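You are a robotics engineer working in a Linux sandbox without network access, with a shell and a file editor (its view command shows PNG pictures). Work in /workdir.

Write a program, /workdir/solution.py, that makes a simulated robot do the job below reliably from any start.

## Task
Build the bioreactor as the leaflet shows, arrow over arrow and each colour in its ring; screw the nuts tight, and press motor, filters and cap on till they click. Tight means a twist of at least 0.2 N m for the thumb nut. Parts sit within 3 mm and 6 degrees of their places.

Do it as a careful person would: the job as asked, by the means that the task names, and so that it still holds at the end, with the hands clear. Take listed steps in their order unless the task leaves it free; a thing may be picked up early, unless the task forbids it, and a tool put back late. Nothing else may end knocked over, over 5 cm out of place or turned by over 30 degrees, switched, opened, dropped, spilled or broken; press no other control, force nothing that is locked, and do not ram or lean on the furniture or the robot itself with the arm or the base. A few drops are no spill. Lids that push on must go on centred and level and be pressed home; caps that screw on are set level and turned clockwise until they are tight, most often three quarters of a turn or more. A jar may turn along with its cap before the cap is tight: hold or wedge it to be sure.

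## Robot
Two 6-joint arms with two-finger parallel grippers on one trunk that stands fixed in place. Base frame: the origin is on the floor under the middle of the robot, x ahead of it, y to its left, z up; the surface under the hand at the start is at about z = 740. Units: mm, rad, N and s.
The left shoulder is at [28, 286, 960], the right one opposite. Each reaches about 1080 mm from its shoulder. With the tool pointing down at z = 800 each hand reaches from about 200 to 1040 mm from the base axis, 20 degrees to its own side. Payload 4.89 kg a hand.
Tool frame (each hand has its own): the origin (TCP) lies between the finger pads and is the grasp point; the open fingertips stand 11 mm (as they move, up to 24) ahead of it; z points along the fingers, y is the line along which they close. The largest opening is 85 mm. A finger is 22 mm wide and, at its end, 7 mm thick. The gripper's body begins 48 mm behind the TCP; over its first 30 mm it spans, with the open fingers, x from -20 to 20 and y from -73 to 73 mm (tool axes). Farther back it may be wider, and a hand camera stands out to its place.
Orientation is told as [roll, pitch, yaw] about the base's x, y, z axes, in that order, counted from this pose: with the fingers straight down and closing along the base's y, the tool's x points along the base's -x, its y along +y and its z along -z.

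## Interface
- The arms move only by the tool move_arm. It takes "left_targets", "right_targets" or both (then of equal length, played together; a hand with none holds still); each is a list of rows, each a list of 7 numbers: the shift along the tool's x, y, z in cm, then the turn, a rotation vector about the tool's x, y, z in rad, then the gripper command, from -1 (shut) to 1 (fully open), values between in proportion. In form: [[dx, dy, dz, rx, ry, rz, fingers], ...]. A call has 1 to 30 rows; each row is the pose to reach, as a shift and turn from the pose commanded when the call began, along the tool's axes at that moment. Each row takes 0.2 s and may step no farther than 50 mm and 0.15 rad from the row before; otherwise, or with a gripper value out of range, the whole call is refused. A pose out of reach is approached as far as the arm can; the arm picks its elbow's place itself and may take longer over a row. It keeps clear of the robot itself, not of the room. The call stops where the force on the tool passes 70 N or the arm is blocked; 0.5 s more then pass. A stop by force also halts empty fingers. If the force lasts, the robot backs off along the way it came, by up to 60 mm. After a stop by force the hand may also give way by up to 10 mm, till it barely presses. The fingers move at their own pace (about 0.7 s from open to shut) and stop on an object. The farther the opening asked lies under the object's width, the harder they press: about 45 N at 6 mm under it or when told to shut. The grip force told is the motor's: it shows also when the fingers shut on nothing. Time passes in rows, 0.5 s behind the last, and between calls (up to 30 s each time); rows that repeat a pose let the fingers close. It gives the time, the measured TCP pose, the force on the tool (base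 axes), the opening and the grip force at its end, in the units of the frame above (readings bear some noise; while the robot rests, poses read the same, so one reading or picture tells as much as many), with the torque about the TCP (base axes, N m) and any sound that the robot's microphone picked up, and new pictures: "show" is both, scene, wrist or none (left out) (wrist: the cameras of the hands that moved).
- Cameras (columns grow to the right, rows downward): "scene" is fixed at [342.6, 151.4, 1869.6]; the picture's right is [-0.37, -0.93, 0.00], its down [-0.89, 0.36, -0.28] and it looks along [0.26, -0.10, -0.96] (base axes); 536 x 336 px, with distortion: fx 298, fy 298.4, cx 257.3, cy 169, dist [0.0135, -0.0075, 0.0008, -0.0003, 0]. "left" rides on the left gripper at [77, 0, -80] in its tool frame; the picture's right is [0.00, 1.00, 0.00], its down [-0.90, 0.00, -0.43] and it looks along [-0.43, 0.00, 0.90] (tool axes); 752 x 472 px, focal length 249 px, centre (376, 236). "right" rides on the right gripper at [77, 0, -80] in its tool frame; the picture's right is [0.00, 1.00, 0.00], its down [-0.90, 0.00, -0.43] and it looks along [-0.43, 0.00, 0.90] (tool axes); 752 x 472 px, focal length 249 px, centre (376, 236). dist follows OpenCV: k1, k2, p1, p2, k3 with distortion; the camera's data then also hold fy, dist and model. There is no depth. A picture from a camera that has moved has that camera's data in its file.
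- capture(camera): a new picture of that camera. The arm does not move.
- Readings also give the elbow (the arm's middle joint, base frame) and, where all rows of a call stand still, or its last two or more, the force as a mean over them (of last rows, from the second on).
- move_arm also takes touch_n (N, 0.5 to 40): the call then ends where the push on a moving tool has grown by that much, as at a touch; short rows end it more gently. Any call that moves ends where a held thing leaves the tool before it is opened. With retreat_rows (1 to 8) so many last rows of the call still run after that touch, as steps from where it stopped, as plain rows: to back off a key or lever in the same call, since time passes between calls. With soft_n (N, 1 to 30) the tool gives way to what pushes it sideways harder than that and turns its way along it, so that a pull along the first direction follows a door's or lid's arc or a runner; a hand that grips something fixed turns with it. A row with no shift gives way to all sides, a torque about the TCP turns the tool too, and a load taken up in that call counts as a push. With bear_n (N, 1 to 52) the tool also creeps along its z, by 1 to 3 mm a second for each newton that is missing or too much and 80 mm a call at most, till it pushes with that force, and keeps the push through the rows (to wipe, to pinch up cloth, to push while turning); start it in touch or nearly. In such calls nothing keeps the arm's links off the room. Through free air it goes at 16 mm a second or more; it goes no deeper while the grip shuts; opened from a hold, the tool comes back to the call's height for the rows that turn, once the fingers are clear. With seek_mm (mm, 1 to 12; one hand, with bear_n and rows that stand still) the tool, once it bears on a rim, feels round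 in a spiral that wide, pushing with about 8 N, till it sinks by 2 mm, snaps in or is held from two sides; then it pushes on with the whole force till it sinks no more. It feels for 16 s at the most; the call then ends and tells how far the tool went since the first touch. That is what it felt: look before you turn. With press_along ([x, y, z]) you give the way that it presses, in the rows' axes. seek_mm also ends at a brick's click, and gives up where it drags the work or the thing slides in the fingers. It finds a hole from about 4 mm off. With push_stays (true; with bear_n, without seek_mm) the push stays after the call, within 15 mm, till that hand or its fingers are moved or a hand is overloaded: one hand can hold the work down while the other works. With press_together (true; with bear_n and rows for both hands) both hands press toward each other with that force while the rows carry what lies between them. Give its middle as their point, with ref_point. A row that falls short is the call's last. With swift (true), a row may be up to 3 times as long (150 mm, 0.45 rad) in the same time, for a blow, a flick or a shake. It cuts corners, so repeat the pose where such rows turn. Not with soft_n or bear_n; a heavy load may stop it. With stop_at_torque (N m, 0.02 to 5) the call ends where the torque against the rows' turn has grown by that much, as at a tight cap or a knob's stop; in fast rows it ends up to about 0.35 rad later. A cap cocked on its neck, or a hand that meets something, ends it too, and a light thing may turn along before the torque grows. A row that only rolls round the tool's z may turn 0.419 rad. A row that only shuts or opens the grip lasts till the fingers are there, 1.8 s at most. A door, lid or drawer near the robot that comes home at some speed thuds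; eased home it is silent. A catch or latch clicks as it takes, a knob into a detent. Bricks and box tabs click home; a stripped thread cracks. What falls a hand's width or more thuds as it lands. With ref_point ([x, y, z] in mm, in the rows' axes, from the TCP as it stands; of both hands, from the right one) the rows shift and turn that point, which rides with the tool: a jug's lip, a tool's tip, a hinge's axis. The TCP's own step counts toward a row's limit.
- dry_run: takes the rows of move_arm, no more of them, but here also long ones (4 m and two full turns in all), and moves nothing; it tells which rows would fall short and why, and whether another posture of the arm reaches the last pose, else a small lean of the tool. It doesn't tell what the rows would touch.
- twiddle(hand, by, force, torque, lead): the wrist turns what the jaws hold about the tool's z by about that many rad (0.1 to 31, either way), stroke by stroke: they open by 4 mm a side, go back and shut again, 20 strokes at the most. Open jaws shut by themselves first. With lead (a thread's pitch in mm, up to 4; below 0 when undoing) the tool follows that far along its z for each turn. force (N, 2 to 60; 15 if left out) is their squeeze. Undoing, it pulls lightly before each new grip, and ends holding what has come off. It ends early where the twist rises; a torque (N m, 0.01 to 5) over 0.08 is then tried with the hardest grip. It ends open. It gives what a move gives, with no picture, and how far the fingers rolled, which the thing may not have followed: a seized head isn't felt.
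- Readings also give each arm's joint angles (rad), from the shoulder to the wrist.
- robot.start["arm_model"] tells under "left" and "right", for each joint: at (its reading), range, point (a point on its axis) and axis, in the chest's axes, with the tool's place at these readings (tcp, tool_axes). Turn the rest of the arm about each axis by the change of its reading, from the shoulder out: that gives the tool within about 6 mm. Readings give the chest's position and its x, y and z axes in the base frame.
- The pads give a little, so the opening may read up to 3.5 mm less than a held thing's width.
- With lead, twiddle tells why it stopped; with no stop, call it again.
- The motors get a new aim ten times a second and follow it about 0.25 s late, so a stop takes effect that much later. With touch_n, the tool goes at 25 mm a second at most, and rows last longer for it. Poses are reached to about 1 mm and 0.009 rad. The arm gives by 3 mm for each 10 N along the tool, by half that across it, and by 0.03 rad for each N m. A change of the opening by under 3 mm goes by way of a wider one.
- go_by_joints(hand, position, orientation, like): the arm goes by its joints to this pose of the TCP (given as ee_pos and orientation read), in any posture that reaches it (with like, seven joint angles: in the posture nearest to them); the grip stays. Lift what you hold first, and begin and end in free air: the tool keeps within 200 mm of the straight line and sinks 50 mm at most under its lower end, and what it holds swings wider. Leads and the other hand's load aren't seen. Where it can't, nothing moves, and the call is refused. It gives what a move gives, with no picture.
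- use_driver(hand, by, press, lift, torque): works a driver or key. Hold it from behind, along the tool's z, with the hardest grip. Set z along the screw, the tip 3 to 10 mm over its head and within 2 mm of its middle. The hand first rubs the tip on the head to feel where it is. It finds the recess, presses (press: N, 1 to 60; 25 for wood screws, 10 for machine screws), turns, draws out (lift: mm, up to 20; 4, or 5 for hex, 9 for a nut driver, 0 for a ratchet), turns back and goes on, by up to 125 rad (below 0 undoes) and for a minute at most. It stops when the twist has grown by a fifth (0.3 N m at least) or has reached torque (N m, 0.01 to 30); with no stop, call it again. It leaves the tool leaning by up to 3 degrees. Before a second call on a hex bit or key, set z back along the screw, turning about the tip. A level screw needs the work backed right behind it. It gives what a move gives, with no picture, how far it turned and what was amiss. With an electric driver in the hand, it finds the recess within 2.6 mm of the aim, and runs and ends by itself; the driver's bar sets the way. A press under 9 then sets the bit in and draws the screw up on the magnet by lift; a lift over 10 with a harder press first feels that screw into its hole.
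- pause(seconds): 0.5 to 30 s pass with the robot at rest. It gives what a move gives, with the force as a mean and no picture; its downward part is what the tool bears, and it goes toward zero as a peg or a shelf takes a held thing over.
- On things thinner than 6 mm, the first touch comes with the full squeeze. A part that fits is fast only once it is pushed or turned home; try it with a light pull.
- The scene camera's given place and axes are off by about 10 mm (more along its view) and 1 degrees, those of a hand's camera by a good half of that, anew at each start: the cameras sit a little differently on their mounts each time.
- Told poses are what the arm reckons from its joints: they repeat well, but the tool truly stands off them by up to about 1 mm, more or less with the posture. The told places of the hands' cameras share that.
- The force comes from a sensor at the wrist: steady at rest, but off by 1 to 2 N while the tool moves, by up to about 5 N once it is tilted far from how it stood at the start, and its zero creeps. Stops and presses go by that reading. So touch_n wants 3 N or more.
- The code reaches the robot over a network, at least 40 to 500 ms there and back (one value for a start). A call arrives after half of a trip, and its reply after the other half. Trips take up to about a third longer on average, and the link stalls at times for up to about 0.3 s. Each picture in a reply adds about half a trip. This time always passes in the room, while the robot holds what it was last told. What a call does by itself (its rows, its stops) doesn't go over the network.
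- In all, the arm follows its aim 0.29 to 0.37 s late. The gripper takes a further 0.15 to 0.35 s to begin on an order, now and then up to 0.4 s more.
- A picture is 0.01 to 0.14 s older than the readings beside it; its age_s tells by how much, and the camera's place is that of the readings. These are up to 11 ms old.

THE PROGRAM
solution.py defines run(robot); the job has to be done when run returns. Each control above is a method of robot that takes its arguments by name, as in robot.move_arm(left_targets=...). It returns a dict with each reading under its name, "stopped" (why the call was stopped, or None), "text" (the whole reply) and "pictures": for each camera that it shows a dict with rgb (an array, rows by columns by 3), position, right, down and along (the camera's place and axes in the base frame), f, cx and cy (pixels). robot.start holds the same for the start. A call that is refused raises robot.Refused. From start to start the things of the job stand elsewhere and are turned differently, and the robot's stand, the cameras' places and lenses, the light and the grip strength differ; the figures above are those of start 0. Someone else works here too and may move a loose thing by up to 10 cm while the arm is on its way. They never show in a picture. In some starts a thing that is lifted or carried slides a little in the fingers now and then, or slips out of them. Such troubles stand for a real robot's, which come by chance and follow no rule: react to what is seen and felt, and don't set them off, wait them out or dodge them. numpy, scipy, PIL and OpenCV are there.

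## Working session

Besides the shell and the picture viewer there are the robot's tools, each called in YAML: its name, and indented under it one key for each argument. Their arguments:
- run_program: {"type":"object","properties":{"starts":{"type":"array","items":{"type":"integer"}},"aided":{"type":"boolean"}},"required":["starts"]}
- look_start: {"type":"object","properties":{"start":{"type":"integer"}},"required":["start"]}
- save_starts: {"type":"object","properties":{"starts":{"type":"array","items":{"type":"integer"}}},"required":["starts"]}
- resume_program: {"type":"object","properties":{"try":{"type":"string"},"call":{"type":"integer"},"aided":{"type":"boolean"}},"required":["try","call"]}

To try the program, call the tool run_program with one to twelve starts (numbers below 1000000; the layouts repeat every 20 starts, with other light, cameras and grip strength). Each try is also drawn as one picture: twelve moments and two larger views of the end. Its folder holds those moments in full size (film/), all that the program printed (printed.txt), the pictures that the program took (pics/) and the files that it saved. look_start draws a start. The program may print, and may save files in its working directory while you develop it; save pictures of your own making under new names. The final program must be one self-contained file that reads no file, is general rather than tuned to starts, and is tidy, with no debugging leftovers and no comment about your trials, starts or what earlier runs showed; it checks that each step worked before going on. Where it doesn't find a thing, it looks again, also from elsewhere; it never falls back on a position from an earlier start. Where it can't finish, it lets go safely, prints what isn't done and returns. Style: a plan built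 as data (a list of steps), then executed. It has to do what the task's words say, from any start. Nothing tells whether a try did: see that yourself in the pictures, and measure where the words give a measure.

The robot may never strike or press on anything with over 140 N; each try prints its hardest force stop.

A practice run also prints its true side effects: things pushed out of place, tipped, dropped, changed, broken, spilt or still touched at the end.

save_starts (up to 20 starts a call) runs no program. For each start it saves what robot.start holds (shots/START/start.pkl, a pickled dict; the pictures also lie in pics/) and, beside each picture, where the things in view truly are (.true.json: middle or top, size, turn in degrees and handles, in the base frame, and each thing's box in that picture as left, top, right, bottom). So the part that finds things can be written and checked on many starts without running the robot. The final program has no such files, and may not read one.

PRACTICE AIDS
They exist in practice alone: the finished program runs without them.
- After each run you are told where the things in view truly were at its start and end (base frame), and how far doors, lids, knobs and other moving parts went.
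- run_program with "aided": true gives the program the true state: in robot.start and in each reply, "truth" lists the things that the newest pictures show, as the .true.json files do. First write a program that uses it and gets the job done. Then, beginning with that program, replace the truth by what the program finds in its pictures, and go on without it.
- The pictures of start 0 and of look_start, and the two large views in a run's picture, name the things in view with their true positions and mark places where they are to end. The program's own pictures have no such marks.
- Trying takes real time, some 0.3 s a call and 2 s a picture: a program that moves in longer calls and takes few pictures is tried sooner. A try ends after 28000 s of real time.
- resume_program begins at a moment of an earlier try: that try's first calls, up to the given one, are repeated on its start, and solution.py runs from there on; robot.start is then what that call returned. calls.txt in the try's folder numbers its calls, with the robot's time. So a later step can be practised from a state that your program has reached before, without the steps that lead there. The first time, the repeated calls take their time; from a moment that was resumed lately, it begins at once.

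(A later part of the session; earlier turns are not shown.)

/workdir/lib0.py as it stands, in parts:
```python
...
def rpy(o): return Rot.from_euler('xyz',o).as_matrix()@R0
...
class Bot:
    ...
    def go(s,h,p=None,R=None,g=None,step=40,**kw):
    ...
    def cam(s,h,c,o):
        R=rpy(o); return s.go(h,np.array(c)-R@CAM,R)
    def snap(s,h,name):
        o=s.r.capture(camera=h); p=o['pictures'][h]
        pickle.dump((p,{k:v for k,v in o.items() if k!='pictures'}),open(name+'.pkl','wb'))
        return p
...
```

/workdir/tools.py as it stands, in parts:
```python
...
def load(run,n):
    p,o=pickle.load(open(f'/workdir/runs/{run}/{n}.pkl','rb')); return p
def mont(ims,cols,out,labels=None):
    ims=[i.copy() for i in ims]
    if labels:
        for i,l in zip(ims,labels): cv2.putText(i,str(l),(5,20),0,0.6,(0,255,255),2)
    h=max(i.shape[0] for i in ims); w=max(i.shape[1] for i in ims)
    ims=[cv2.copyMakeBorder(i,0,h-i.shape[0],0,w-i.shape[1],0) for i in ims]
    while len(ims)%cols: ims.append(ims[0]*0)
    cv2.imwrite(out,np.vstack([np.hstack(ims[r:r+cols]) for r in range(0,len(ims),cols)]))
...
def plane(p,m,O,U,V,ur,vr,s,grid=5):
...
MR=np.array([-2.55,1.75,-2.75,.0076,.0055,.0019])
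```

run_program:
  starts: [0,1,2,3,4,5,6,7,8,9]
  aided: true

```text
start 0: the program ran to its end; ended at 21 s after 6 calls; force stops 0; side effects: none; picture: runs/006_start0/film.png
truly, at the start (base frame, mm): bioreactor stand middle [707.0, -42.0, 809.0], turned 12.0 degrees; base bottle middle [532.0, -232.0, 776.0], turned 20.0 degrees; antifoam bottle middle [661.0, -438.0, 776.0], turned 104.0 degrees; glucose bottle middle [696.0, -542.0, 776.0], turned 49.0 degrees; culture vessel middle [558.0, 380.0, 785.0], turned 147.0 degrees; vessel gasket middle [582.0, 165.0, 746.0], turned -102.0 degrees; head plate middle [759.0, 352.0, 753.0], turned -86.0 degrees; acidity probe middle [760.0, -240.0, 827.0], turned -89.0 degrees; oxygen probe middle [761.0, -290.0, 827.0], turned -89.0 degrees; temperature probe middle [762.0, -340.0, 827.0], turned -89.0 degrees; gas sparger middle [763.0, -390.0, 820.0], turned -89.0 degrees; sampling pipe middle [811.0, -389.0, 826.0], turned -89.0 degrees; exhaust condenser middle [810.0, -334.0, 869.0], turned -89.0 degrees; stirrer shaft middle [498.0, -301.0, 804.0], turned 167.0 degrees; thumb nut middle [473.0, 236.0, 748.0], turned 176.0 degrees; thumb nut middle [488.0, -86.0, 748.0], turned -98.0 degrees
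truly, at the end (base frame, mm): bioreactor stand middle [707.0, -42.0, 809.0], turned 12.0 degrees; base bottle middle [532.0, -232.0, 776.0], turned 20.0 degrees; antifoam bottle middle [661.0, -438.0, 776.0], turned 104.0 degrees; glucose bottle middle [696.0, -542.0, 776.0], turned 49.0 degrees; culture vessel middle [558.0, 380.0, 785.0], turned 147.0 degrees; vessel gasket middle [582.0, 165.0, 746.0], turned -102.0 degrees; head plate middle [759.0, 352.0, 753.0], turned -86.0 degrees; acidity probe middle [760.0, -240.0, 827.0], turned -89.0 degrees; oxygen probe middle [761.0, -290.0, 827.0], turned -89.0 degrees; temperature probe middle [762.0, -340.0, 827.0], turned -89.0 degrees; gas sparger middle [763.0, -390.0, 820.0], turned -89.0 degrees; sampling pipe middle [811.0, -389.0, 826.0], turned -89.0 degrees; exhaust condenser middle [810.0, -334.0, 869.0], turned -89.0 degrees; stirrer shaft middle [498.0, -301.0, 804.0], turned 167.0 degrees; thumb nut middle [473.0, 236.0, 748.0], turned 176.0 degrees; thumb nut middle [488.0, -86.0, 748.0], turned -98.0 degrees

start 1: the program ran to its end; ended at 22 s after 6 calls; force stops 0; side effects: none; picture: runs/006_start1/film.png
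truly, at the start (base frame, mm): bioreactor stand middle [780.0, 17.0, 809.0], turned -88.0 degrees; base bottle middle [622.0, -78.0, 776.0], turned -101.0 degrees; antifoam bottle middle [717.0, -468.0, 776.0], turned 34.0 degrees; glucose bottle middle [613.0, -237.0, 776.0], turned 123.0 degrees; culture vessel middle [561.0, 437.0, 785.0], turned 102.0 degrees; vessel gasket middle [659.0, 232.0, 746.0], turned -87.0 degrees; head plate middle [752.0, 445.0, 753.0], turned 4.0 degrees; acidity probe middle [844.0, -177.0, 827.0], turned -76.0 degrees; oxygen probe middle [856.0, -226.0, 827.0], turned -76.0 degrees; temperature probe middle [868.0, -274.0, 827.0], turned -76.0 degrees; gas sparger middle [881.0, -323.0, 820.0], turned -76.0 degrees; sampling pipe middle [927.0, -311.0, 826.0], turned -76.0 degrees; exhaust condenser middle [914.0, -258.0, 869.0], turned -76.0 degrees; stirrer shaft middle [599.0, -313.0, 804.0], turned 37.0 degrees; thumb nut middle [849.0, 211.0, 748.0], turned -28.0 degrees; thumb nut middle [628.0, 12.0, 748.0], turned -111.0 degrees
truly, at the end (base frame, mm): bioreactor stand middle [780.0, 17.0, 809.0], turned -88.0 degrees; base bottle middle [622.0, -78.0, 776.0], turned -101.0 degrees; antifoam bottle middle [717.0, -468.0, 776.0], turned 34.0 degrees; glucose bottle middle [613.0, -237.0, 776.0], turned 123.0 degrees; culture vessel middle [561.0, 437.0, 785.0], turned 102.0 degrees; vessel gasket middle [659.0, 232.0, 746.0], turned -87.0 degrees; head plate middle [752.0, 445.0, 753.0], turned 4.0 degrees; acidity probe middle [844.0, -177.0, 827.0], turned -76.0 degrees; oxygen probe middle [856.0, -226.0, 827.0], turned -76.0 degrees; temperature probe middle [868.0, -274.0, 827.0], turned -76.0 degrees; gas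 sparger middle [881.0, -323.0, 820.0], turned -76.0 degrees; sampling pipe middle [927.0, -311.0, 826.0], turned -76.0 degrees; exhaust condenser middle [914.0, -258.0, 869.0], turned -76.0 degrees; stirrer shaft middle [599.0, -313.0, 804.0], turned 37.0 degrees; thumb nut middle [849.0, 211.0, 748.0], turned -28.0 degrees; thumb nut middle [628.0, 12.0, 748.0], turned -111.0 degrees

start 2: the program ran to its end; ended at 24 s after 6 calls; force stops 0; side effects: none; picture: runs/006_start2/film.png
truly, at the start (base frame, mm): bioreactor stand middle [733.0, -39.0, 809.0], turned -84.0 degrees; base bottle middle [496.0, 50.0, 776.0], turned -120.0 degrees; antifoam bottle middle [627.0, -462.0, 776.0], turned 79.0 degrees; glucose bottle middle [502.0, -192.0, 776.0], turned -172.0 degrees; culture vessel middle [545.0, 365.0, 785.0], turned -90.0 degrees; vessel gasket middle [553.0, 221.0, 746.0], turned -88.0 degrees; head plate middle [739.0, 266.0, 753.0], turned -96.0 degrees; acidity probe middle [741.0, -255.0, 827.0], turned -90.0 degrees; oxygen probe middle [741.0, -305.0, 827.0], turned -90.0 degrees; temperature probe middle [741.0, -355.0, 827.0], turned -90.0 degrees; gas sparger middle [741.0, -405.0, 820.0], turned -90.0 degrees; sampling pipe middle [789.0, -405.0, 826.0], turned -90.0 degrees; exhaust condenser middle [789.0, -350.0, 869.0], turned -90.0 degrees; stirrer shaft middle [861.0, -253.0, 804.0], turned -140.0 degrees; thumb nut middle [555.0, -57.0, 748.0], turned 64.0 degrees; thumb nut middle [579.0, 63.0, 748.0], turned -46.0 degrees
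truly, at the end (base frame, mm): bioreactor stand middle [733.0, -39.0, 809.0], turned -84.0 degrees; base bottle middle [496.0, 50.0, 776.0], turned -120.0 degrees; antifoam bottle middle [627.0, -462.0, 776.0], turned 79.0 degrees; glucose bottle middle [502.0, -192.0, 776.0], turned -172.0 degrees; culture vessel middle [545.0, 365.0, 785.0], turned -90.0 degrees; vessel gasket middle [553.0, 221.0, 746.0], turned -88.0 degrees; head plate middle [739.0, 266.0, 753.0], turned -96.0 degrees; acidity probe middle [741.0, -255.0, 827.0], turned -90.0 degrees; oxygen probe middle [741.0, -305.0, 827.0], turned -90.0 degrees; temperature probe middle [741.0, -355.0, 827.0], turned -90.0 degrees; gas sparger middle [741.0, -405.0, 820.0], turned -90.0 degrees; sampling pipe middle [789.0, -405.0, 826.0], turned -90.0 degrees; exhaust condenser middle [789.0, -350.0, 869.0], turned -90.0 degrees; stirrer shaft middle [861.0, -253.0, 804.0], turned -140.0 degrees; thumb nut middle [555.0, -57.0, 748.0], turned 64.0 degrees; thumb nut middle [579.0, 63.0, 748.0], turned -46.0 degrees

start 3: the program ran to its end; ended at 21 s after 6 calls; force stops 0; side effects: none; picture: runs/006_start3/film.png
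truly, at the start (base frame, mm): bioreactor stand middle [834.0, -17.0, 809.0], turned -84.0 degrees; base bottle middle [626.0, -390.0, 776.0], turned -178.0 degrees; antifoam bottle middle [728.0, -459.0, 776.0], turned -177.0 degrees; glucose bottle middle [798.0, -507.0, 776.0], turned 144.0 degrees; culture vessel middle [661.0, 302.0, 785.0], turned 1.0 degrees; vessel gasket middle [643.0, 119.0, 746.0], turned 3.0 degrees; head plate middle [833.0, 288.0, 753.0], turned -87.0 degrees; acidity probe middle [818.0, -274.0, 827.0], turned -87.0 degrees; oxygen probe middle [821.0, -324.0, 827.0], turned -87.0 degrees; temperature probe middle [823.0, -374.0, 827.0], turned -87.0 degrees; gas sparger middle [826.0, -424.0, 820.0], turned -87.0 degrees; sampling pipe middle [874.0, -421.0, 826.0], turned -87.0 degrees; exhaust condenser middle [871.0, -366.0, 869.0], turned -87.0 degrees; stirrer shaft middle [1038.0, -376.0, 804.0], turned 111.0 degrees; thumb nut middle [640.0, -117.0, 748.0], turned 176.0 degrees; thumb nut middle [683.0, -45.0, 748.0], turned -168.0 degrees
truly, at the end (base frame, mm): bioreactor stand middle [834.0, -17.0, 809.0], turned -84.0 degrees; base bottle middle [626.0, -390.0, 776.0], turned -178.0 degrees; antifoam bottle middle [728.0, -459.0, 776.0], turned -177.0 degrees; glucose bottle middle [798.0, -507.0, 776.0], turned 144.0 degrees; culture vessel middle [661.0, 302.0, 785.0], turned 1.0 degrees; vessel gasket middle [643.0, 119.0, 746.0], turned 3.0 degrees; head plate middle [833.0, 288.0, 753.0], turned -87.0 degrees; acidity probe middle [818.0, -274.0, 827.0], turned -87.0 degrees; oxygen probe middle [821.0, -324.0, 827.0], turned -87.0 degrees; temperature probe middle [823.0, -374.0, 827.0], turned -87.0 degrees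; gas sparger middle [826.0, -424.0, 820.0], turned -87.0 degrees; sampling pipe middle [874.0, -421.0, 826.0], turned -87.0 degrees; exhaust condenser middle [871.0, -366.0, 869.0], turned -87.0 degrees; stirrer shaft middle [1038.0, -376.0, 804.0], turned 111.0 degrees; thumb nut middle [640.0, -117.0, 748.0], turned 176.0 degrees; thumb nut middle [683.0, -45.0, 748.0], turned -168.0 degrees

start 4: the program ran to its end; ended at 22 s after 6 calls; force stops 0; side effects: none; picture: runs/006_start4/film.png
truly, at the start (base frame, mm): bioreactor stand middle [787.0, 3.0, 809.0], turned -8.0 degrees; base bottle middle [612.0, -100.0, 776.0], turned 175.0 degrees; antifoam bottle middle [629.0, -239.0, 776.0], turned 152.0 degrees; glucose bottle middle [957.0, -350.0, 776.0], turned 140.0 degrees; culture vessel middle [580.0, 548.0, 785.0], turned -159.0 degrees; vessel gasket middle [598.0, 307.0, 746.0], turned -101.0 degrees; head plate middle [792.0, 421.0, 753.0], turned 3.0 degrees; acidity probe middle [791.0, -155.0, 827.0], turned -90.0 degrees; oxygen probe middle [791.0, -205.0, 827.0], turned -90.0 degrees; temperature probe middle [791.0, -255.0, 827.0], turned -90.0 degrees; gas sparger middle [791.0, -305.0, 820.0], turned -90.0 degrees; sampling pipe middle [839.0, -305.0, 826.0], turned -90.0 degrees; exhaust condenser middle [839.0, -250.0, 869.0], turned -90.0 degrees; stirrer shaft middle [696.0, -152.0, 765.0], turned 92.0 degrees; thumb nut middle [533.0, 43.0, 748.0], turned -106.0 degrees; thumb nut middle [618.0, 55.0, 748.0], turned -70.0 degrees
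truly, at the end (base frame, mm): bioreactor stand middle [787.0, 3.0, 809.0], turned -8.0 degrees; base bottle middle [612.0, -100.0, 776.0], turned 175.0 degrees; antifoam bottle middle [629.0, -239.0, 776.0], turned 152.0 degrees; glucose bottle middle [957.0, -350.0, 776.0], turned 140.0 degrees; culture vessel middle [580.0, 548.0, 785.0], turned -159.0 degrees; vessel gasket middle [598.0, 307.0, 746.0], turned -101.0 degrees; head plate middle [792.0, 421.0, 753.0], turned 3.0 degrees; acidity probe middle [791.0, -155.0, 827.0], turned -90.0 degrees; oxygen probe middle [791.0, -205.0, 827.0], turned -90.0 degrees; temperature probe middle [791.0, -255.0, 827.0], turned -90.0 degrees; gas sparger middle [791.0, -305.0, 820.0], turned -90.0 degrees; sampling pipe middle [839.0, -305.0, 826.0], turned -90.0 degrees; exhaust condenser middle [839.0, -250.0, 869.0], turned -90.0 degrees; stirrer shaft middle [696.0, -152.0, 765.0], turned 92.0 degrees; thumb nut middle [533.0, 43.0, 748.0], turned -106.0 degrees; thumb nut middle [618.0, 55.0, 748.0], turned -70.0 degrees

start 5: the program ran to its end; ended at 22 s after 6 calls; force stops 0; side effects: none; picture: runs/006_start5/film.png
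truly, at the start (base frame, mm): bioreactor stand middle [715.0, -60.0, 809.0], turned -91.0 degrees; base bottle middle [533.0, -161.0, 776.0], turned -117.0 degrees; antifoam bottle middle [647.0, -429.0, 776.0], turned -85.0 degrees; glucose bottle middle [525.0, -385.0, 776.0], turned -65.0 degrees; culture vessel middle [558.0, 432.0, 785.0], turned -90.0 degrees; vessel gasket middle [562.0, 229.0, 746.0], turned -77.0 degrees; head plate middle [743.0, 204.0, 753.0], turned -90.0 degrees; acidity probe middle [733.0, -262.0, 827.0], turned -89.0 degrees; oxygen probe middle [734.0, -312.0, 827.0], turned -89.0 degrees; temperature probe middle [734.0, -362.0, 827.0], turned -89.0 degrees; gas sparger middle [735.0, -412.0, 820.0], turned -89.0 degrees; sampling pipe middle [783.0, -412.0, 826.0], turned -89.0 degrees; exhaust condenser middle [782.0, -357.0, 869.0], turned -89.0 degrees; stirrer shaft middle [860.0, -143.0, 804.0], turned 69.0 degrees; thumb nut middle [526.0, 108.0, 748.0], turned 112.0 degrees; thumb nut middle [568.0, -273.0, 748.0], turned 101.0 degrees
truly, at the end (base frame, mm): bioreactor stand middle [715.0, -60.0, 809.0], turned -91.0 degrees; base bottle middle [533.0, -161.0, 776.0], turned -117.0 degrees; antifoam bottle middle [647.0, -429.0, 776.0], turned -85.0 degrees; glucose bottle middle [525.0, -385.0, 776.0], turned -65.0 degrees; culture vessel middle [558.0, 432.0, 785.0], turned -90.0 degrees; vessel gasket middle [562.0, 229.0, 746.0], turned -77.0 degrees; head plate middle [743.0, 204.0, 753.0], turned -90.0 degrees; acidity probe middle [733.0, -262.0, 827.0], turned -89.0 degrees; oxygen probe middle [734.0, -312.0, 827.0], turned -89.0 degrees; temperature probe middle [734.0, -362.0, 827.0], turned -89.0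 degrees; gas sparger middle [735.0, -412.0, 820.0], turned -89.0 degrees; sampling pipe middle [783.0, -412.0, 826.0], turned -89.0 degrees; exhaust condenser middle [782.0, -357.0, 869.0], turned -89.0 degrees; stirrer shaft middle [860.0, -143.0, 804.0], turned 69.0 degrees; thumb nut middle [526.0, 108.0, 748.0], turned 112.0 degrees; thumb nut middle [568.0, -273.0, 748.0], turned 101.0 degrees

start 6: the program ran to its end; ended at 24 s after 6 calls; force stops 0; side effects: none; picture: runs/006_start6/film.png
truly, at the start (base frame, mm): bioreactor stand middle [643.0, -16.0, 809.0], turned -98.0 degrees; base bottle middle [478.0, -116.0, 776.0], turned -79.0 degrees; antifoam bottle middle [417.0, -297.0, 776.0], turned 79.0 degrees; glucose bottle middle [471.0, -292.0, 776.0], turned -9.0 degrees; culture vessel middle [541.0, 463.0, 785.0], turned 5.0 degrees; vessel gasket middle [439.0, 231.0, 746.0], turned -80.0 degrees; head plate middle [650.0, 253.0, 753.0], turned 180.0 degrees; acidity probe middle [641.0, -205.0, 827.0], turned -90.0 degrees; oxygen probe middle [641.0, -255.0, 827.0], turned -90.0 degrees; temperature probe middle [641.0, -305.0, 827.0], turned -90.0 degrees; gas sparger middle [641.0, -355.0, 820.0], turned -90.0 degrees; sampling pipe middle [689.0, -355.0, 826.0], turned -90.0 degrees; exhaust condenser middle [689.0, -300.0, 869.0], turned -90.0 degrees; stirrer shaft middle [839.0, -233.0, 804.0], turned -156.0 degrees; thumb nut middle [395.0, -81.0, 748.0], turned 134.0 degrees; thumb nut middle [498.0, -2.0, 748.0], turned -30.0 degrees
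truly, at the end (base frame, mm): bioreactor stand middle [643.0, -16.0, 809.0], turned -98.0 degrees; base bottle middle [478.0, -116.0, 776.0], turned -79.0 degrees; antifoam bottle middle [417.0, -297.0, 776.0], turned 79.0 degrees; glucose bottle middle [471.0, -292.0, 776.0], turned -9.0 degrees; culture vessel middle [541.0, 463.0, 785.0], turned 5.0 degrees; vessel gasket middle [439.0, 231.0, 746.0], turned -80.0 degrees; head plate middle [650.0, 253.0, 753.0], turned 180.0 degrees; acidity probe middle [641.0, -205.0, 827.0], turned -90.0 degrees; oxygen probe middle [641.0, -255.0, 827.0], turned -90.0 degrees; temperature probe middle [641.0, -305.0, 827.0], turned -90.0 degrees; gas sparger middle [641.0, -355.0, 820.0], turned -90.0 degrees; sampling pipe middle [689.0, -355.0, 826.0], turned -90.0 degrees; exhaust condenser middle [689.0, -300.0, 869.0], turned -90.0 degrees; stirrer shaft middle [839.0, -233.0, 804.0], turned -156.0 degrees; thumb nut middle [395.0, -81.0, 748.0], turned 134.0 degrees; thumb nut middle [498.0, -2.0, 748.0], turned -30.0 degrees

start 7: the program ran to its end; ended at 22 s after 6 calls; force stops 0; side effects: none; picture: runs/006_start7/film.png
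truly, at the start (base frame, mm): bioreactor stand middle [723.0, 19.0, 809.0], turned -87.0 degrees; base bottle middle [579.0, -341.0, 776.0], turned 170.0 degrees; antifoam bottle middle [596.0, -481.0, 776.0], turned 164.0 degrees; glucose bottle middle [517.0, -297.0, 776.0], turned -1.0 degrees; culture vessel middle [544.0, 462.0, 785.0], turned -92.0 degrees; vessel gasket middle [540.0, 278.0, 746.0], turned -163.0 degrees; head plate middle [754.0, 304.0, 753.0], turned 73.0 degrees; acidity probe middle [833.0, -221.0, 827.0], turned -76.0 degrees; oxygen probe middle [845.0, -269.0, 827.0], turned -76.0 degrees; temperature probe middle [858.0, -317.0, 827.0], turned -76.0 degrees; gas sparger middle [870.0, -366.0, 820.0], turned -76.0 degrees; sampling pipe middle [917.0, -354.0, 826.0], turned -76.0 degrees; exhaust condenser middle [903.0, -301.0, 869.0], turned -76.0 degrees; stirrer shaft middle [873.0, -79.0, 804.0], turned -39.0 degrees; thumb nut middle [533.0, -186.0, 748.0], turned -156.0 degrees; thumb nut middle [523.0, 103.0, 748.0], turned -16.0 degrees
truly, at the end (base frame, mm): bioreactor stand middle [723.0, 19.0, 809.0], turned -87.0 degrees; base bottle middle [579.0, -341.0, 776.0], turned 170.0 degrees; antifoam bottle middle [596.0, -481.0, 776.0], turned 164.0 degrees; glucose bottle middle [517.0, -297.0, 776.0], turned -1.0 degrees; culture vessel middle [544.0, 462.0, 785.0], turned -92.0 degrees; vessel gasket middle [540.0, 278.0, 746.0], turned -163.0 degrees; head plate middle [754.0, 304.0, 753.0], turned 73.0 degrees; acidity probe middle [833.0, -221.0, 827.0], turned -76.0 degrees; oxygen probe middle [845.0, -269.0, 827.0], turned -76.0 degrees; temperature probe middle [858.0, -317.0, 827.0], turned -76.0 degrees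; gas sparger middle [870.0, -366.0, 820.0], turned -76.0 degrees; sampling pipe middle [917.0, -354.0, 826.0], turned -76.0 degrees; exhaust condenser middle [903.0, -301.0, 869.0], turned -76.0 degrees; stirrer shaft middle [873.0, -79.0, 804.0], turned -39.0 degrees; thumb nut middle [533.0, -186.0, 748.0], turned -156.0 degrees; thumb nut middle [523.0, 103.0, 748.0], turned -16.0 degrees

start 8: the program ran to its end; ended at 21 s after 6 calls; force stops 0; side effects: none; picture: runs/006_start8/film.png
truly, at the start (base frame, mm): bioreactor stand middle [762.0, 15.0, 809.0], turned -90.0 degrees; base bottle middle [630.0, -266.0, 776.0], turned -170.0 degrees; antifoam bottle middle [557.0, -129.0, 776.0], turned 34.0 degrees; glucose bottle middle [605.0, -365.0, 776.0], turned -87.0 degrees; culture vessel middle [601.0, 425.0, 785.0], turned -82.0 degrees; vessel gasket middle [591.0, 230.0, 746.0], turned -13.0 degrees; head plate middle [776.0, 387.0, 753.0], turned 0.0 degrees; acidity probe middle [791.0, -205.0, 827.0], turned -90.0 degrees; oxygen probe middle [791.0, -255.0, 827.0], turned -90.0 degrees; temperature probe middle [791.0, -305.0, 827.0], turned -90.0 degrees; gas sparger middle [791.0, -355.0, 820.0], turned -90.0 degrees; sampling pipe middle [839.0, -355.0, 826.0], turned -90.0 degrees; exhaust condenser middle [839.0, -300.0, 869.0], turned -90.0 degrees; stirrer shaft middle [958.0, -169.0, 804.0], turned 57.0 degrees; thumb nut middle [739.0, 189.0, 748.0], turned -18.0 degrees; thumb nut middle [930.0, -45.0, 748.0], turned 146.0 degrees
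truly, at the end (base frame, mm): bioreactor stand middle [762.0, 15.0, 809.0], turned -90.0 degrees; base bottle middle [630.0, -266.0, 776.0], turned -170.0 degrees; antifoam bottle middle [557.0, -129.0, 776.0], turned 34.0 degrees; glucose bottle middle [605.0, -365.0, 776.0], turned -87.0 degrees; culture vessel middle [601.0, 425.0, 785.0], turned -82.0 degrees; vessel gasket middle [591.0, 230.0, 746.0], turned -13.0 degrees; head plate middle [776.0, 387.0, 753.0], turned 0.0 degrees; acidity probe middle [791.0, -205.0, 827.0], turned -90.0 degrees; oxygen probe middle [791.0, -255.0, 827.0], turned -90.0 degrees; temperature probe middle [791.0, -305.0, 827.0], turned -90.0 degrees; gas sparger middle [791.0, -355.0, 820.0], turned -90.0 degrees; sampling pipe middle [839.0, -355.0, 826.0], turned -90.0 degrees; exhaust condenser middle [839.0, -300.0, 869.0], turned -90.0 degrees; stirrer shaft middle [958.0, -169.0, 804.0], turned 57.0 degrees; thumb nut middle [739.0, 189.0, 748.0], turned -18.0 degrees; thumb nut middle [930.0, -45.0, 748.0], turned 146.0 degrees

start 9: the program ran to its end; ended at 21 s after 6 calls; force stops 0; side effects: none; picture: runs/006_start9/film.png
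truly, at the start (base frame, mm): bioreactor stand middle [660.0, 73.0, 809.0], turned 21.0 degrees; base bottle middle [625.0, -432.0, 776.0], turned 25.0 degrees; antifoam bottle middle [508.0, -215.0, 776.0], turned -172.0 degrees; glucose bottle middle [598.0, -356.0, 776.0], turned 87.0 degrees; culture vessel middle [534.0, 583.0, 785.0], turned 154.0 degrees; vessel gasket middle [517.0, 292.0, 746.0], turned -90.0 degrees; head plate middle [700.0, 380.0, 753.0], turned -167.0 degrees; acidity probe middle [680.0, -163.0, 827.0], turned -91.0 degrees; oxygen probe middle [679.0, -213.0, 827.0], turned -91.0 degrees; temperature probe middle [679.0, -263.0, 827.0], turned -91.0 degrees; gas sparger middle [678.0, -313.0, 820.0], turned -91.0 degrees; sampling pipe middle [726.0, -313.0, 826.0], turned -91.0 degrees; exhaust condenser middle [727.0, -258.0, 869.0], turned -91.0 degrees; stirrer shaft middle [748.0, -415.0, 804.0], turned 5.0 degrees; thumb nut middle [476.0, 177.0, 748.0], turned 174.0 degrees; thumb nut middle [510.0, 441.0, 748.0], turned 94.0 degrees
truly, at the end (base frame, mm): bioreactor stand middle [660.0, 73.0, 809.0], turned 21.0 degrees; base bottle middle [625.0, -432.0, 776.0], turned 25.0 degrees; antifoam bottle middle [508.0, -215.0, 776.0], turned -172.0 degrees; glucose bottle middle [598.0, -356.0, 776.0], turned 87.0 degrees; culture vessel middle [534.0, 583.0, 785.0], turned 154.0 degrees; vessel gasket middle [517.0, 292.0, 746.0], turned -90.0 degrees; head plate middle [700.0, 380.0, 753.0], turned -167.0 degrees; acidity probe middle [680.0, -163.0, 827.0], turned -91.0 degrees; oxygen probe middle [679.0, -213.0, 827.0], turned -91.0 degrees; temperature probe middle [679.0, -263.0, 827.0], turned -91.0 degrees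; gas sparger middle [678.0, -313.0, 820.0], turned -91.0 degrees; sampling pipe middle [726.0, -313.0, 826.0], turned -91.0 degrees; exhaust condenser middle [727.0, -258.0, 869.0], turned -91.0 degrees; stirrer shaft middle [748.0, -415.0, 804.0], turned 5.0 degrees; thumb nut middle [476.0, 177.0, 748.0], turned 174.0 degrees; thumb nut middle [510.0, 441.0, 748.0], turned 94.0 degrees
```

```bash
cd /workdir; cat > ex.py <<'E'
def brief(o,h,tag=''):
    print(tag,'t',o['time'],o[h+'_ee_pos'],o[h+'_orientation'],'F',o[h+'_force'],'T',o[h+'_torque'],'w',o[h+'_gripper_width'],o[h+'_grip_force'],o['stopped'],[l for l in o['text'].split('\n') if not l.startswith(('left_','right_','time','chest','left joints','right joints'))])
def run(robot):
    b=Bot(robot)
    Y=lambda a:rpy([0,0,np.radians(a)])
    b.go('left',[600,100,1000],Y(0))
    b.cam('right',[600,-150,1080],[0,-1.0,np.pi/2]); b.snap('right','g0'); brief(b.last,'left')
    for k,w in enumerate((30,0)):
        brief(b.go('left',g=w/42.5-1),'left'); b.snap('left',f'f{w}')
    b.go('left',R=Y(90)); b.snap('right','g1');brief(b.last,'left')
    b.go('left',g=30/42.5-1); b.snap('right','g2');brief(b.last,'left')
    b.go('left',g=1); b.snap('right','g3'); b.snap('left','f85')
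    b.go('right',[550,-420,1100],Y(0))
    # small corrections
    b.go('left',[663.8,19.9,900],Y(0),g=0); brief(b.last,'left')
    for k in range(3):
        o=b.last
        R=rpy(o['left_orientation']); d=R.T@(np.array([663.8,19.9,900])-o['left_ee_pos']); w=Rot.from_matrix(R.T@Y(0)).as_rotvec()
        b.last=robot.move_arm(left_targets=[list(d/10)+list(w)+[0]]); brief(b.last,'left','corr')
    b.go('left',[663.8,19.9,830]); brief(b.go('left',g=-1),'left','shut')
    for k in range(4):
        brief(b.go('left',b.p['left']+[-5,0,0],step=2.5),'left','pull')
    b.go('left',g=0); b.go('left',b.p['left']+[0,0,100])
E
cat lib0.py ex.py > solution.py
```

```text
(no output)
```

run_program:
  starts: [0]

```text
start 0: the program ran to its end; ended at 35 s after 27 calls; force stops 0; side effects: none; picture: runs/007_start0/film.png
truly, at the start (base frame, mm): bioreactor stand middle [707.0, -42.0, 809.0], turned 12.0 degrees; base bottle middle [532.0, -232.0, 776.0], turned 20.0 degrees; antifoam bottle middle [661.0, -438.0, 776.0], turned 104.0 degrees; glucose bottle middle [696.0, -542.0, 776.0], turned 49.0 degrees; culture vessel middle [558.0, 380.0, 785.0], turned 147.0 degrees; vessel gasket middle [582.0, 165.0, 746.0], turned -102.0 degrees; head plate middle [759.0, 352.0, 753.0], turned -86.0 degrees; acidity probe middle [760.0, -240.0, 827.0], turned -89.0 degrees; oxygen probe middle [761.0, -290.0, 827.0], turned -89.0 degrees; temperature probe middle [762.0, -340.0, 827.0], turned -89.0 degrees; gas sparger middle [763.0, -390.0, 820.0], turned -89.0 degrees; sampling pipe middle [811.0, -389.0, 826.0], turned -89.0 degrees; exhaust condenser middle [810.0, -334.0, 869.0], turned -89.0 degrees; stirrer shaft middle [498.0, -301.0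, 804.0], turned 167.0 degrees; thumb nut middle [473.0, 236.0, 748.0], turned 176.0 degrees; thumb nut middle [488.0, -86.0, 748.0], turned -98.0 degrees
truly, at the end (base frame, mm): bioreactor stand middle [697.0, -39.0, 809.0], turned 16.0 degrees; base bottle middle [532.0, -232.0, 776.0], turned 20.0 degrees; antifoam bottle middle [661.0, -438.0, 776.0], turned 104.0 degrees; glucose bottle middle [696.0, -542.0, 776.0], turned 49.0 degrees; culture vessel middle [558.0, 380.0, 785.0], turned 147.0 degrees; vessel gasket middle [582.0, 165.0, 746.0], turned -102.0 degrees; head plate middle [759.0, 352.0, 753.0], turned -86.0 degrees; acidity probe middle [760.0, -240.0, 827.0], turned -89.0 degrees; oxygen probe middle [761.0, -290.0, 827.0], turned -89.0 degrees; temperature probe middle [762.0, -340.0, 827.0], turned -89.0 degrees; gas sparger middle [763.0, -390.0, 820.0], turned -89.0 degrees; sampling pipe middle [811.0, -389.0, 826.0], turned -89.0 degrees; exhaust condenser middle [810.0, -334.0, 869.0], turned -89.0 degrees; stirrer shaft middle [498.0, -301.0, 804.0], turned 167.0 degrees; thumb nut middle [473.0, 236.0, 748.0], turned 176.0 degrees; thumb nut middle [488.0, -86.0, 748.0], turned -98.0 degrees
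, 999.9] [0.0, 0.0, 1.574] F [0.2, -0.1, -0.3] T [0.01, 0.03, -0.02] w 0.0 36.3 None []
 t 12.9 [600.4, 99.5, 999.9] [0.0, 0.0, 1.573] F [-0.1, 0.5, -0.4] T [-0.07, 0.0, -0.01] w 30.0 0.0 None []
 t 21.5 [664.2, 19.7, 900.4] [0.002, 0.003, -0.004] F [-0.4, 0.3, -0.3] T [-0.05, -0.04, -0.01] w 42.4 0.0 None []
corr t 22.4 [663.5, 20.1, 899.4] [-0.002, -0.005, 0.005] F [0.2, 0.0, -0.1] T [0.01, 0.05, 0.0] w 42.4 0.0 None []
corr t 23.3 [663.5, 20.0, 900.6] [0.002, 0.002, -0.004] F [0.0, 0.4, 0.2] T [-0.08, 0.02, -0.01] w 42.4 0.0 None []
corr t 24.2 [664.1, 19.7, 899.6] [0.002, 0.002, -0.004] F [-0.6, 0.4, 0.0] T [-0.07, -0.07, -0.01] w 42.4 0.0 None []
shut t 26.8 [664.6, 20.5, 829.9] [0.004, 0.0, 0.005] F [0.9, 3.4, 0.5] T [0.02, 0.03, 0.01] w 10.0 44.8 None []
STOP None [ 5.5  0.6 -0.1] time: 27.9
left_ee_pos: [664.3, 20.5, 829.9]
left_orientation: [0.002, -0.01, 0.007]
left_force: [12.9, 2.4, 0.4]
left_torque: [-0.07, -0.19, -0.01]
left_gripper_width: 10.0
left_grip_force: 45.4
left_joint angles: [0.4, 0.714, 0.0, 1.421, 2.145, 1.578, 0.407]
left_elbow: [314.0, 304.9, 1281.1]
right_ee_pos: [550.0, -419.9, 1100.2]
right_orientation: [0.0, -0.002, 0.002]
right_force: [-0.1, -0.2, 0.1]
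right_torque: [0.01, -0.01, 0.03]
right_gripper_width: 85.3
right_grip_force: 0.1
right_joint angles: [-0.278, -0.045, 0.0, 1.724, 1.681, 1.569, -0.279]
right_elbow: [44.0, -407.9, 1385.0]
left j
pull t 27.9 [664.3, 20.5, 829.9] [0.002, -0.01, 0.007] F [12.9, 2.4, 0.4] T [-0.07, -0.19, -0.01] w 10.0 45.4 None []
pull t 29.2 [660.2, 20.4, 829.9] [0.0, -0.016, 0.007] F [15.8, 2.1, -0.1] T [-0.13, -0.32, 0.01] w 10.0 45.0 None []
pull t 30.6 [654.8, 20.6, 830.0] [0.002, -0.016, 0.008] F [15.5, 2.7, -0.5] T [-0.02, -0.27, 0.0] w 10.0 44.6 None []
pull t 31.9 [649.5, 20.7, 829.8] [0.002, -0.016, 0.007] F [14.7, 1.2, -0.3] T [0.11, -0.32, -0.02] w 10.0 44.3 None []
STOP None [-4.5 -1.1 -0.3] time: 35.1
left_ee_pos: [644.8, 19.4, 929.6]
left_orientation: [-0.003, -0.005, 0.007]
left_force: [0.4, 0.3, 0.2]
left_torque: [-0.06, 0.06, -0.02]
left_gripper_width: 42.4
left_grip_force: 0.0
left_joint angles: [0.41, 0.574, 0.0, 1.379, 1.958, 1.569, 0.417]
left_elbow: [269.0, 322.1, 1317.0]
right_ee_pos: [549.7, -419.9, 1100.3]
right_orientation: [0.0, -0.002, 0.002]
right_force: [0.1, -0.6, 0.1]
right_torque: [0.07, 0.02, -0.01]
right_gripper_width: 85.3
right_grip_force: 0.1
right_joint angles: [-0.278, -0.045, 0.0, 1.724, 1.681, 1.571, -0.279]
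right_elbow: [44.0, -407.9, 1385.0]
left jo
```

```bash
cd /workdir; cat > tmp/a.py <<'E'
import sys; sys.path.insert(0,'/workdir')
from tools import *
r='007_start0'
L=lambda n:load(r,n)
ims=[plane(L(n),MR,[600,100,1000],[1,0,0],[0,0,1],(-130,100),(-35,260),2.4,10) for n in ('g0','g2','g3')]
mont(ims,3,'tmp/a.png')
ims=[]
for n in ('f85','f30','f0'):
    im=L(n)['rgb'][230:,176:576,::-1]
    ims.append(cv2.resize((255*(im/255.)**0.6).astype(np.uint8),None,fx=2,fy=2,interpolation=cv2.INTER_CUBIC))
mont(ims,2,'tmp/b.png')
E
python3 tmp/a.py
```

```text
(no output)
```

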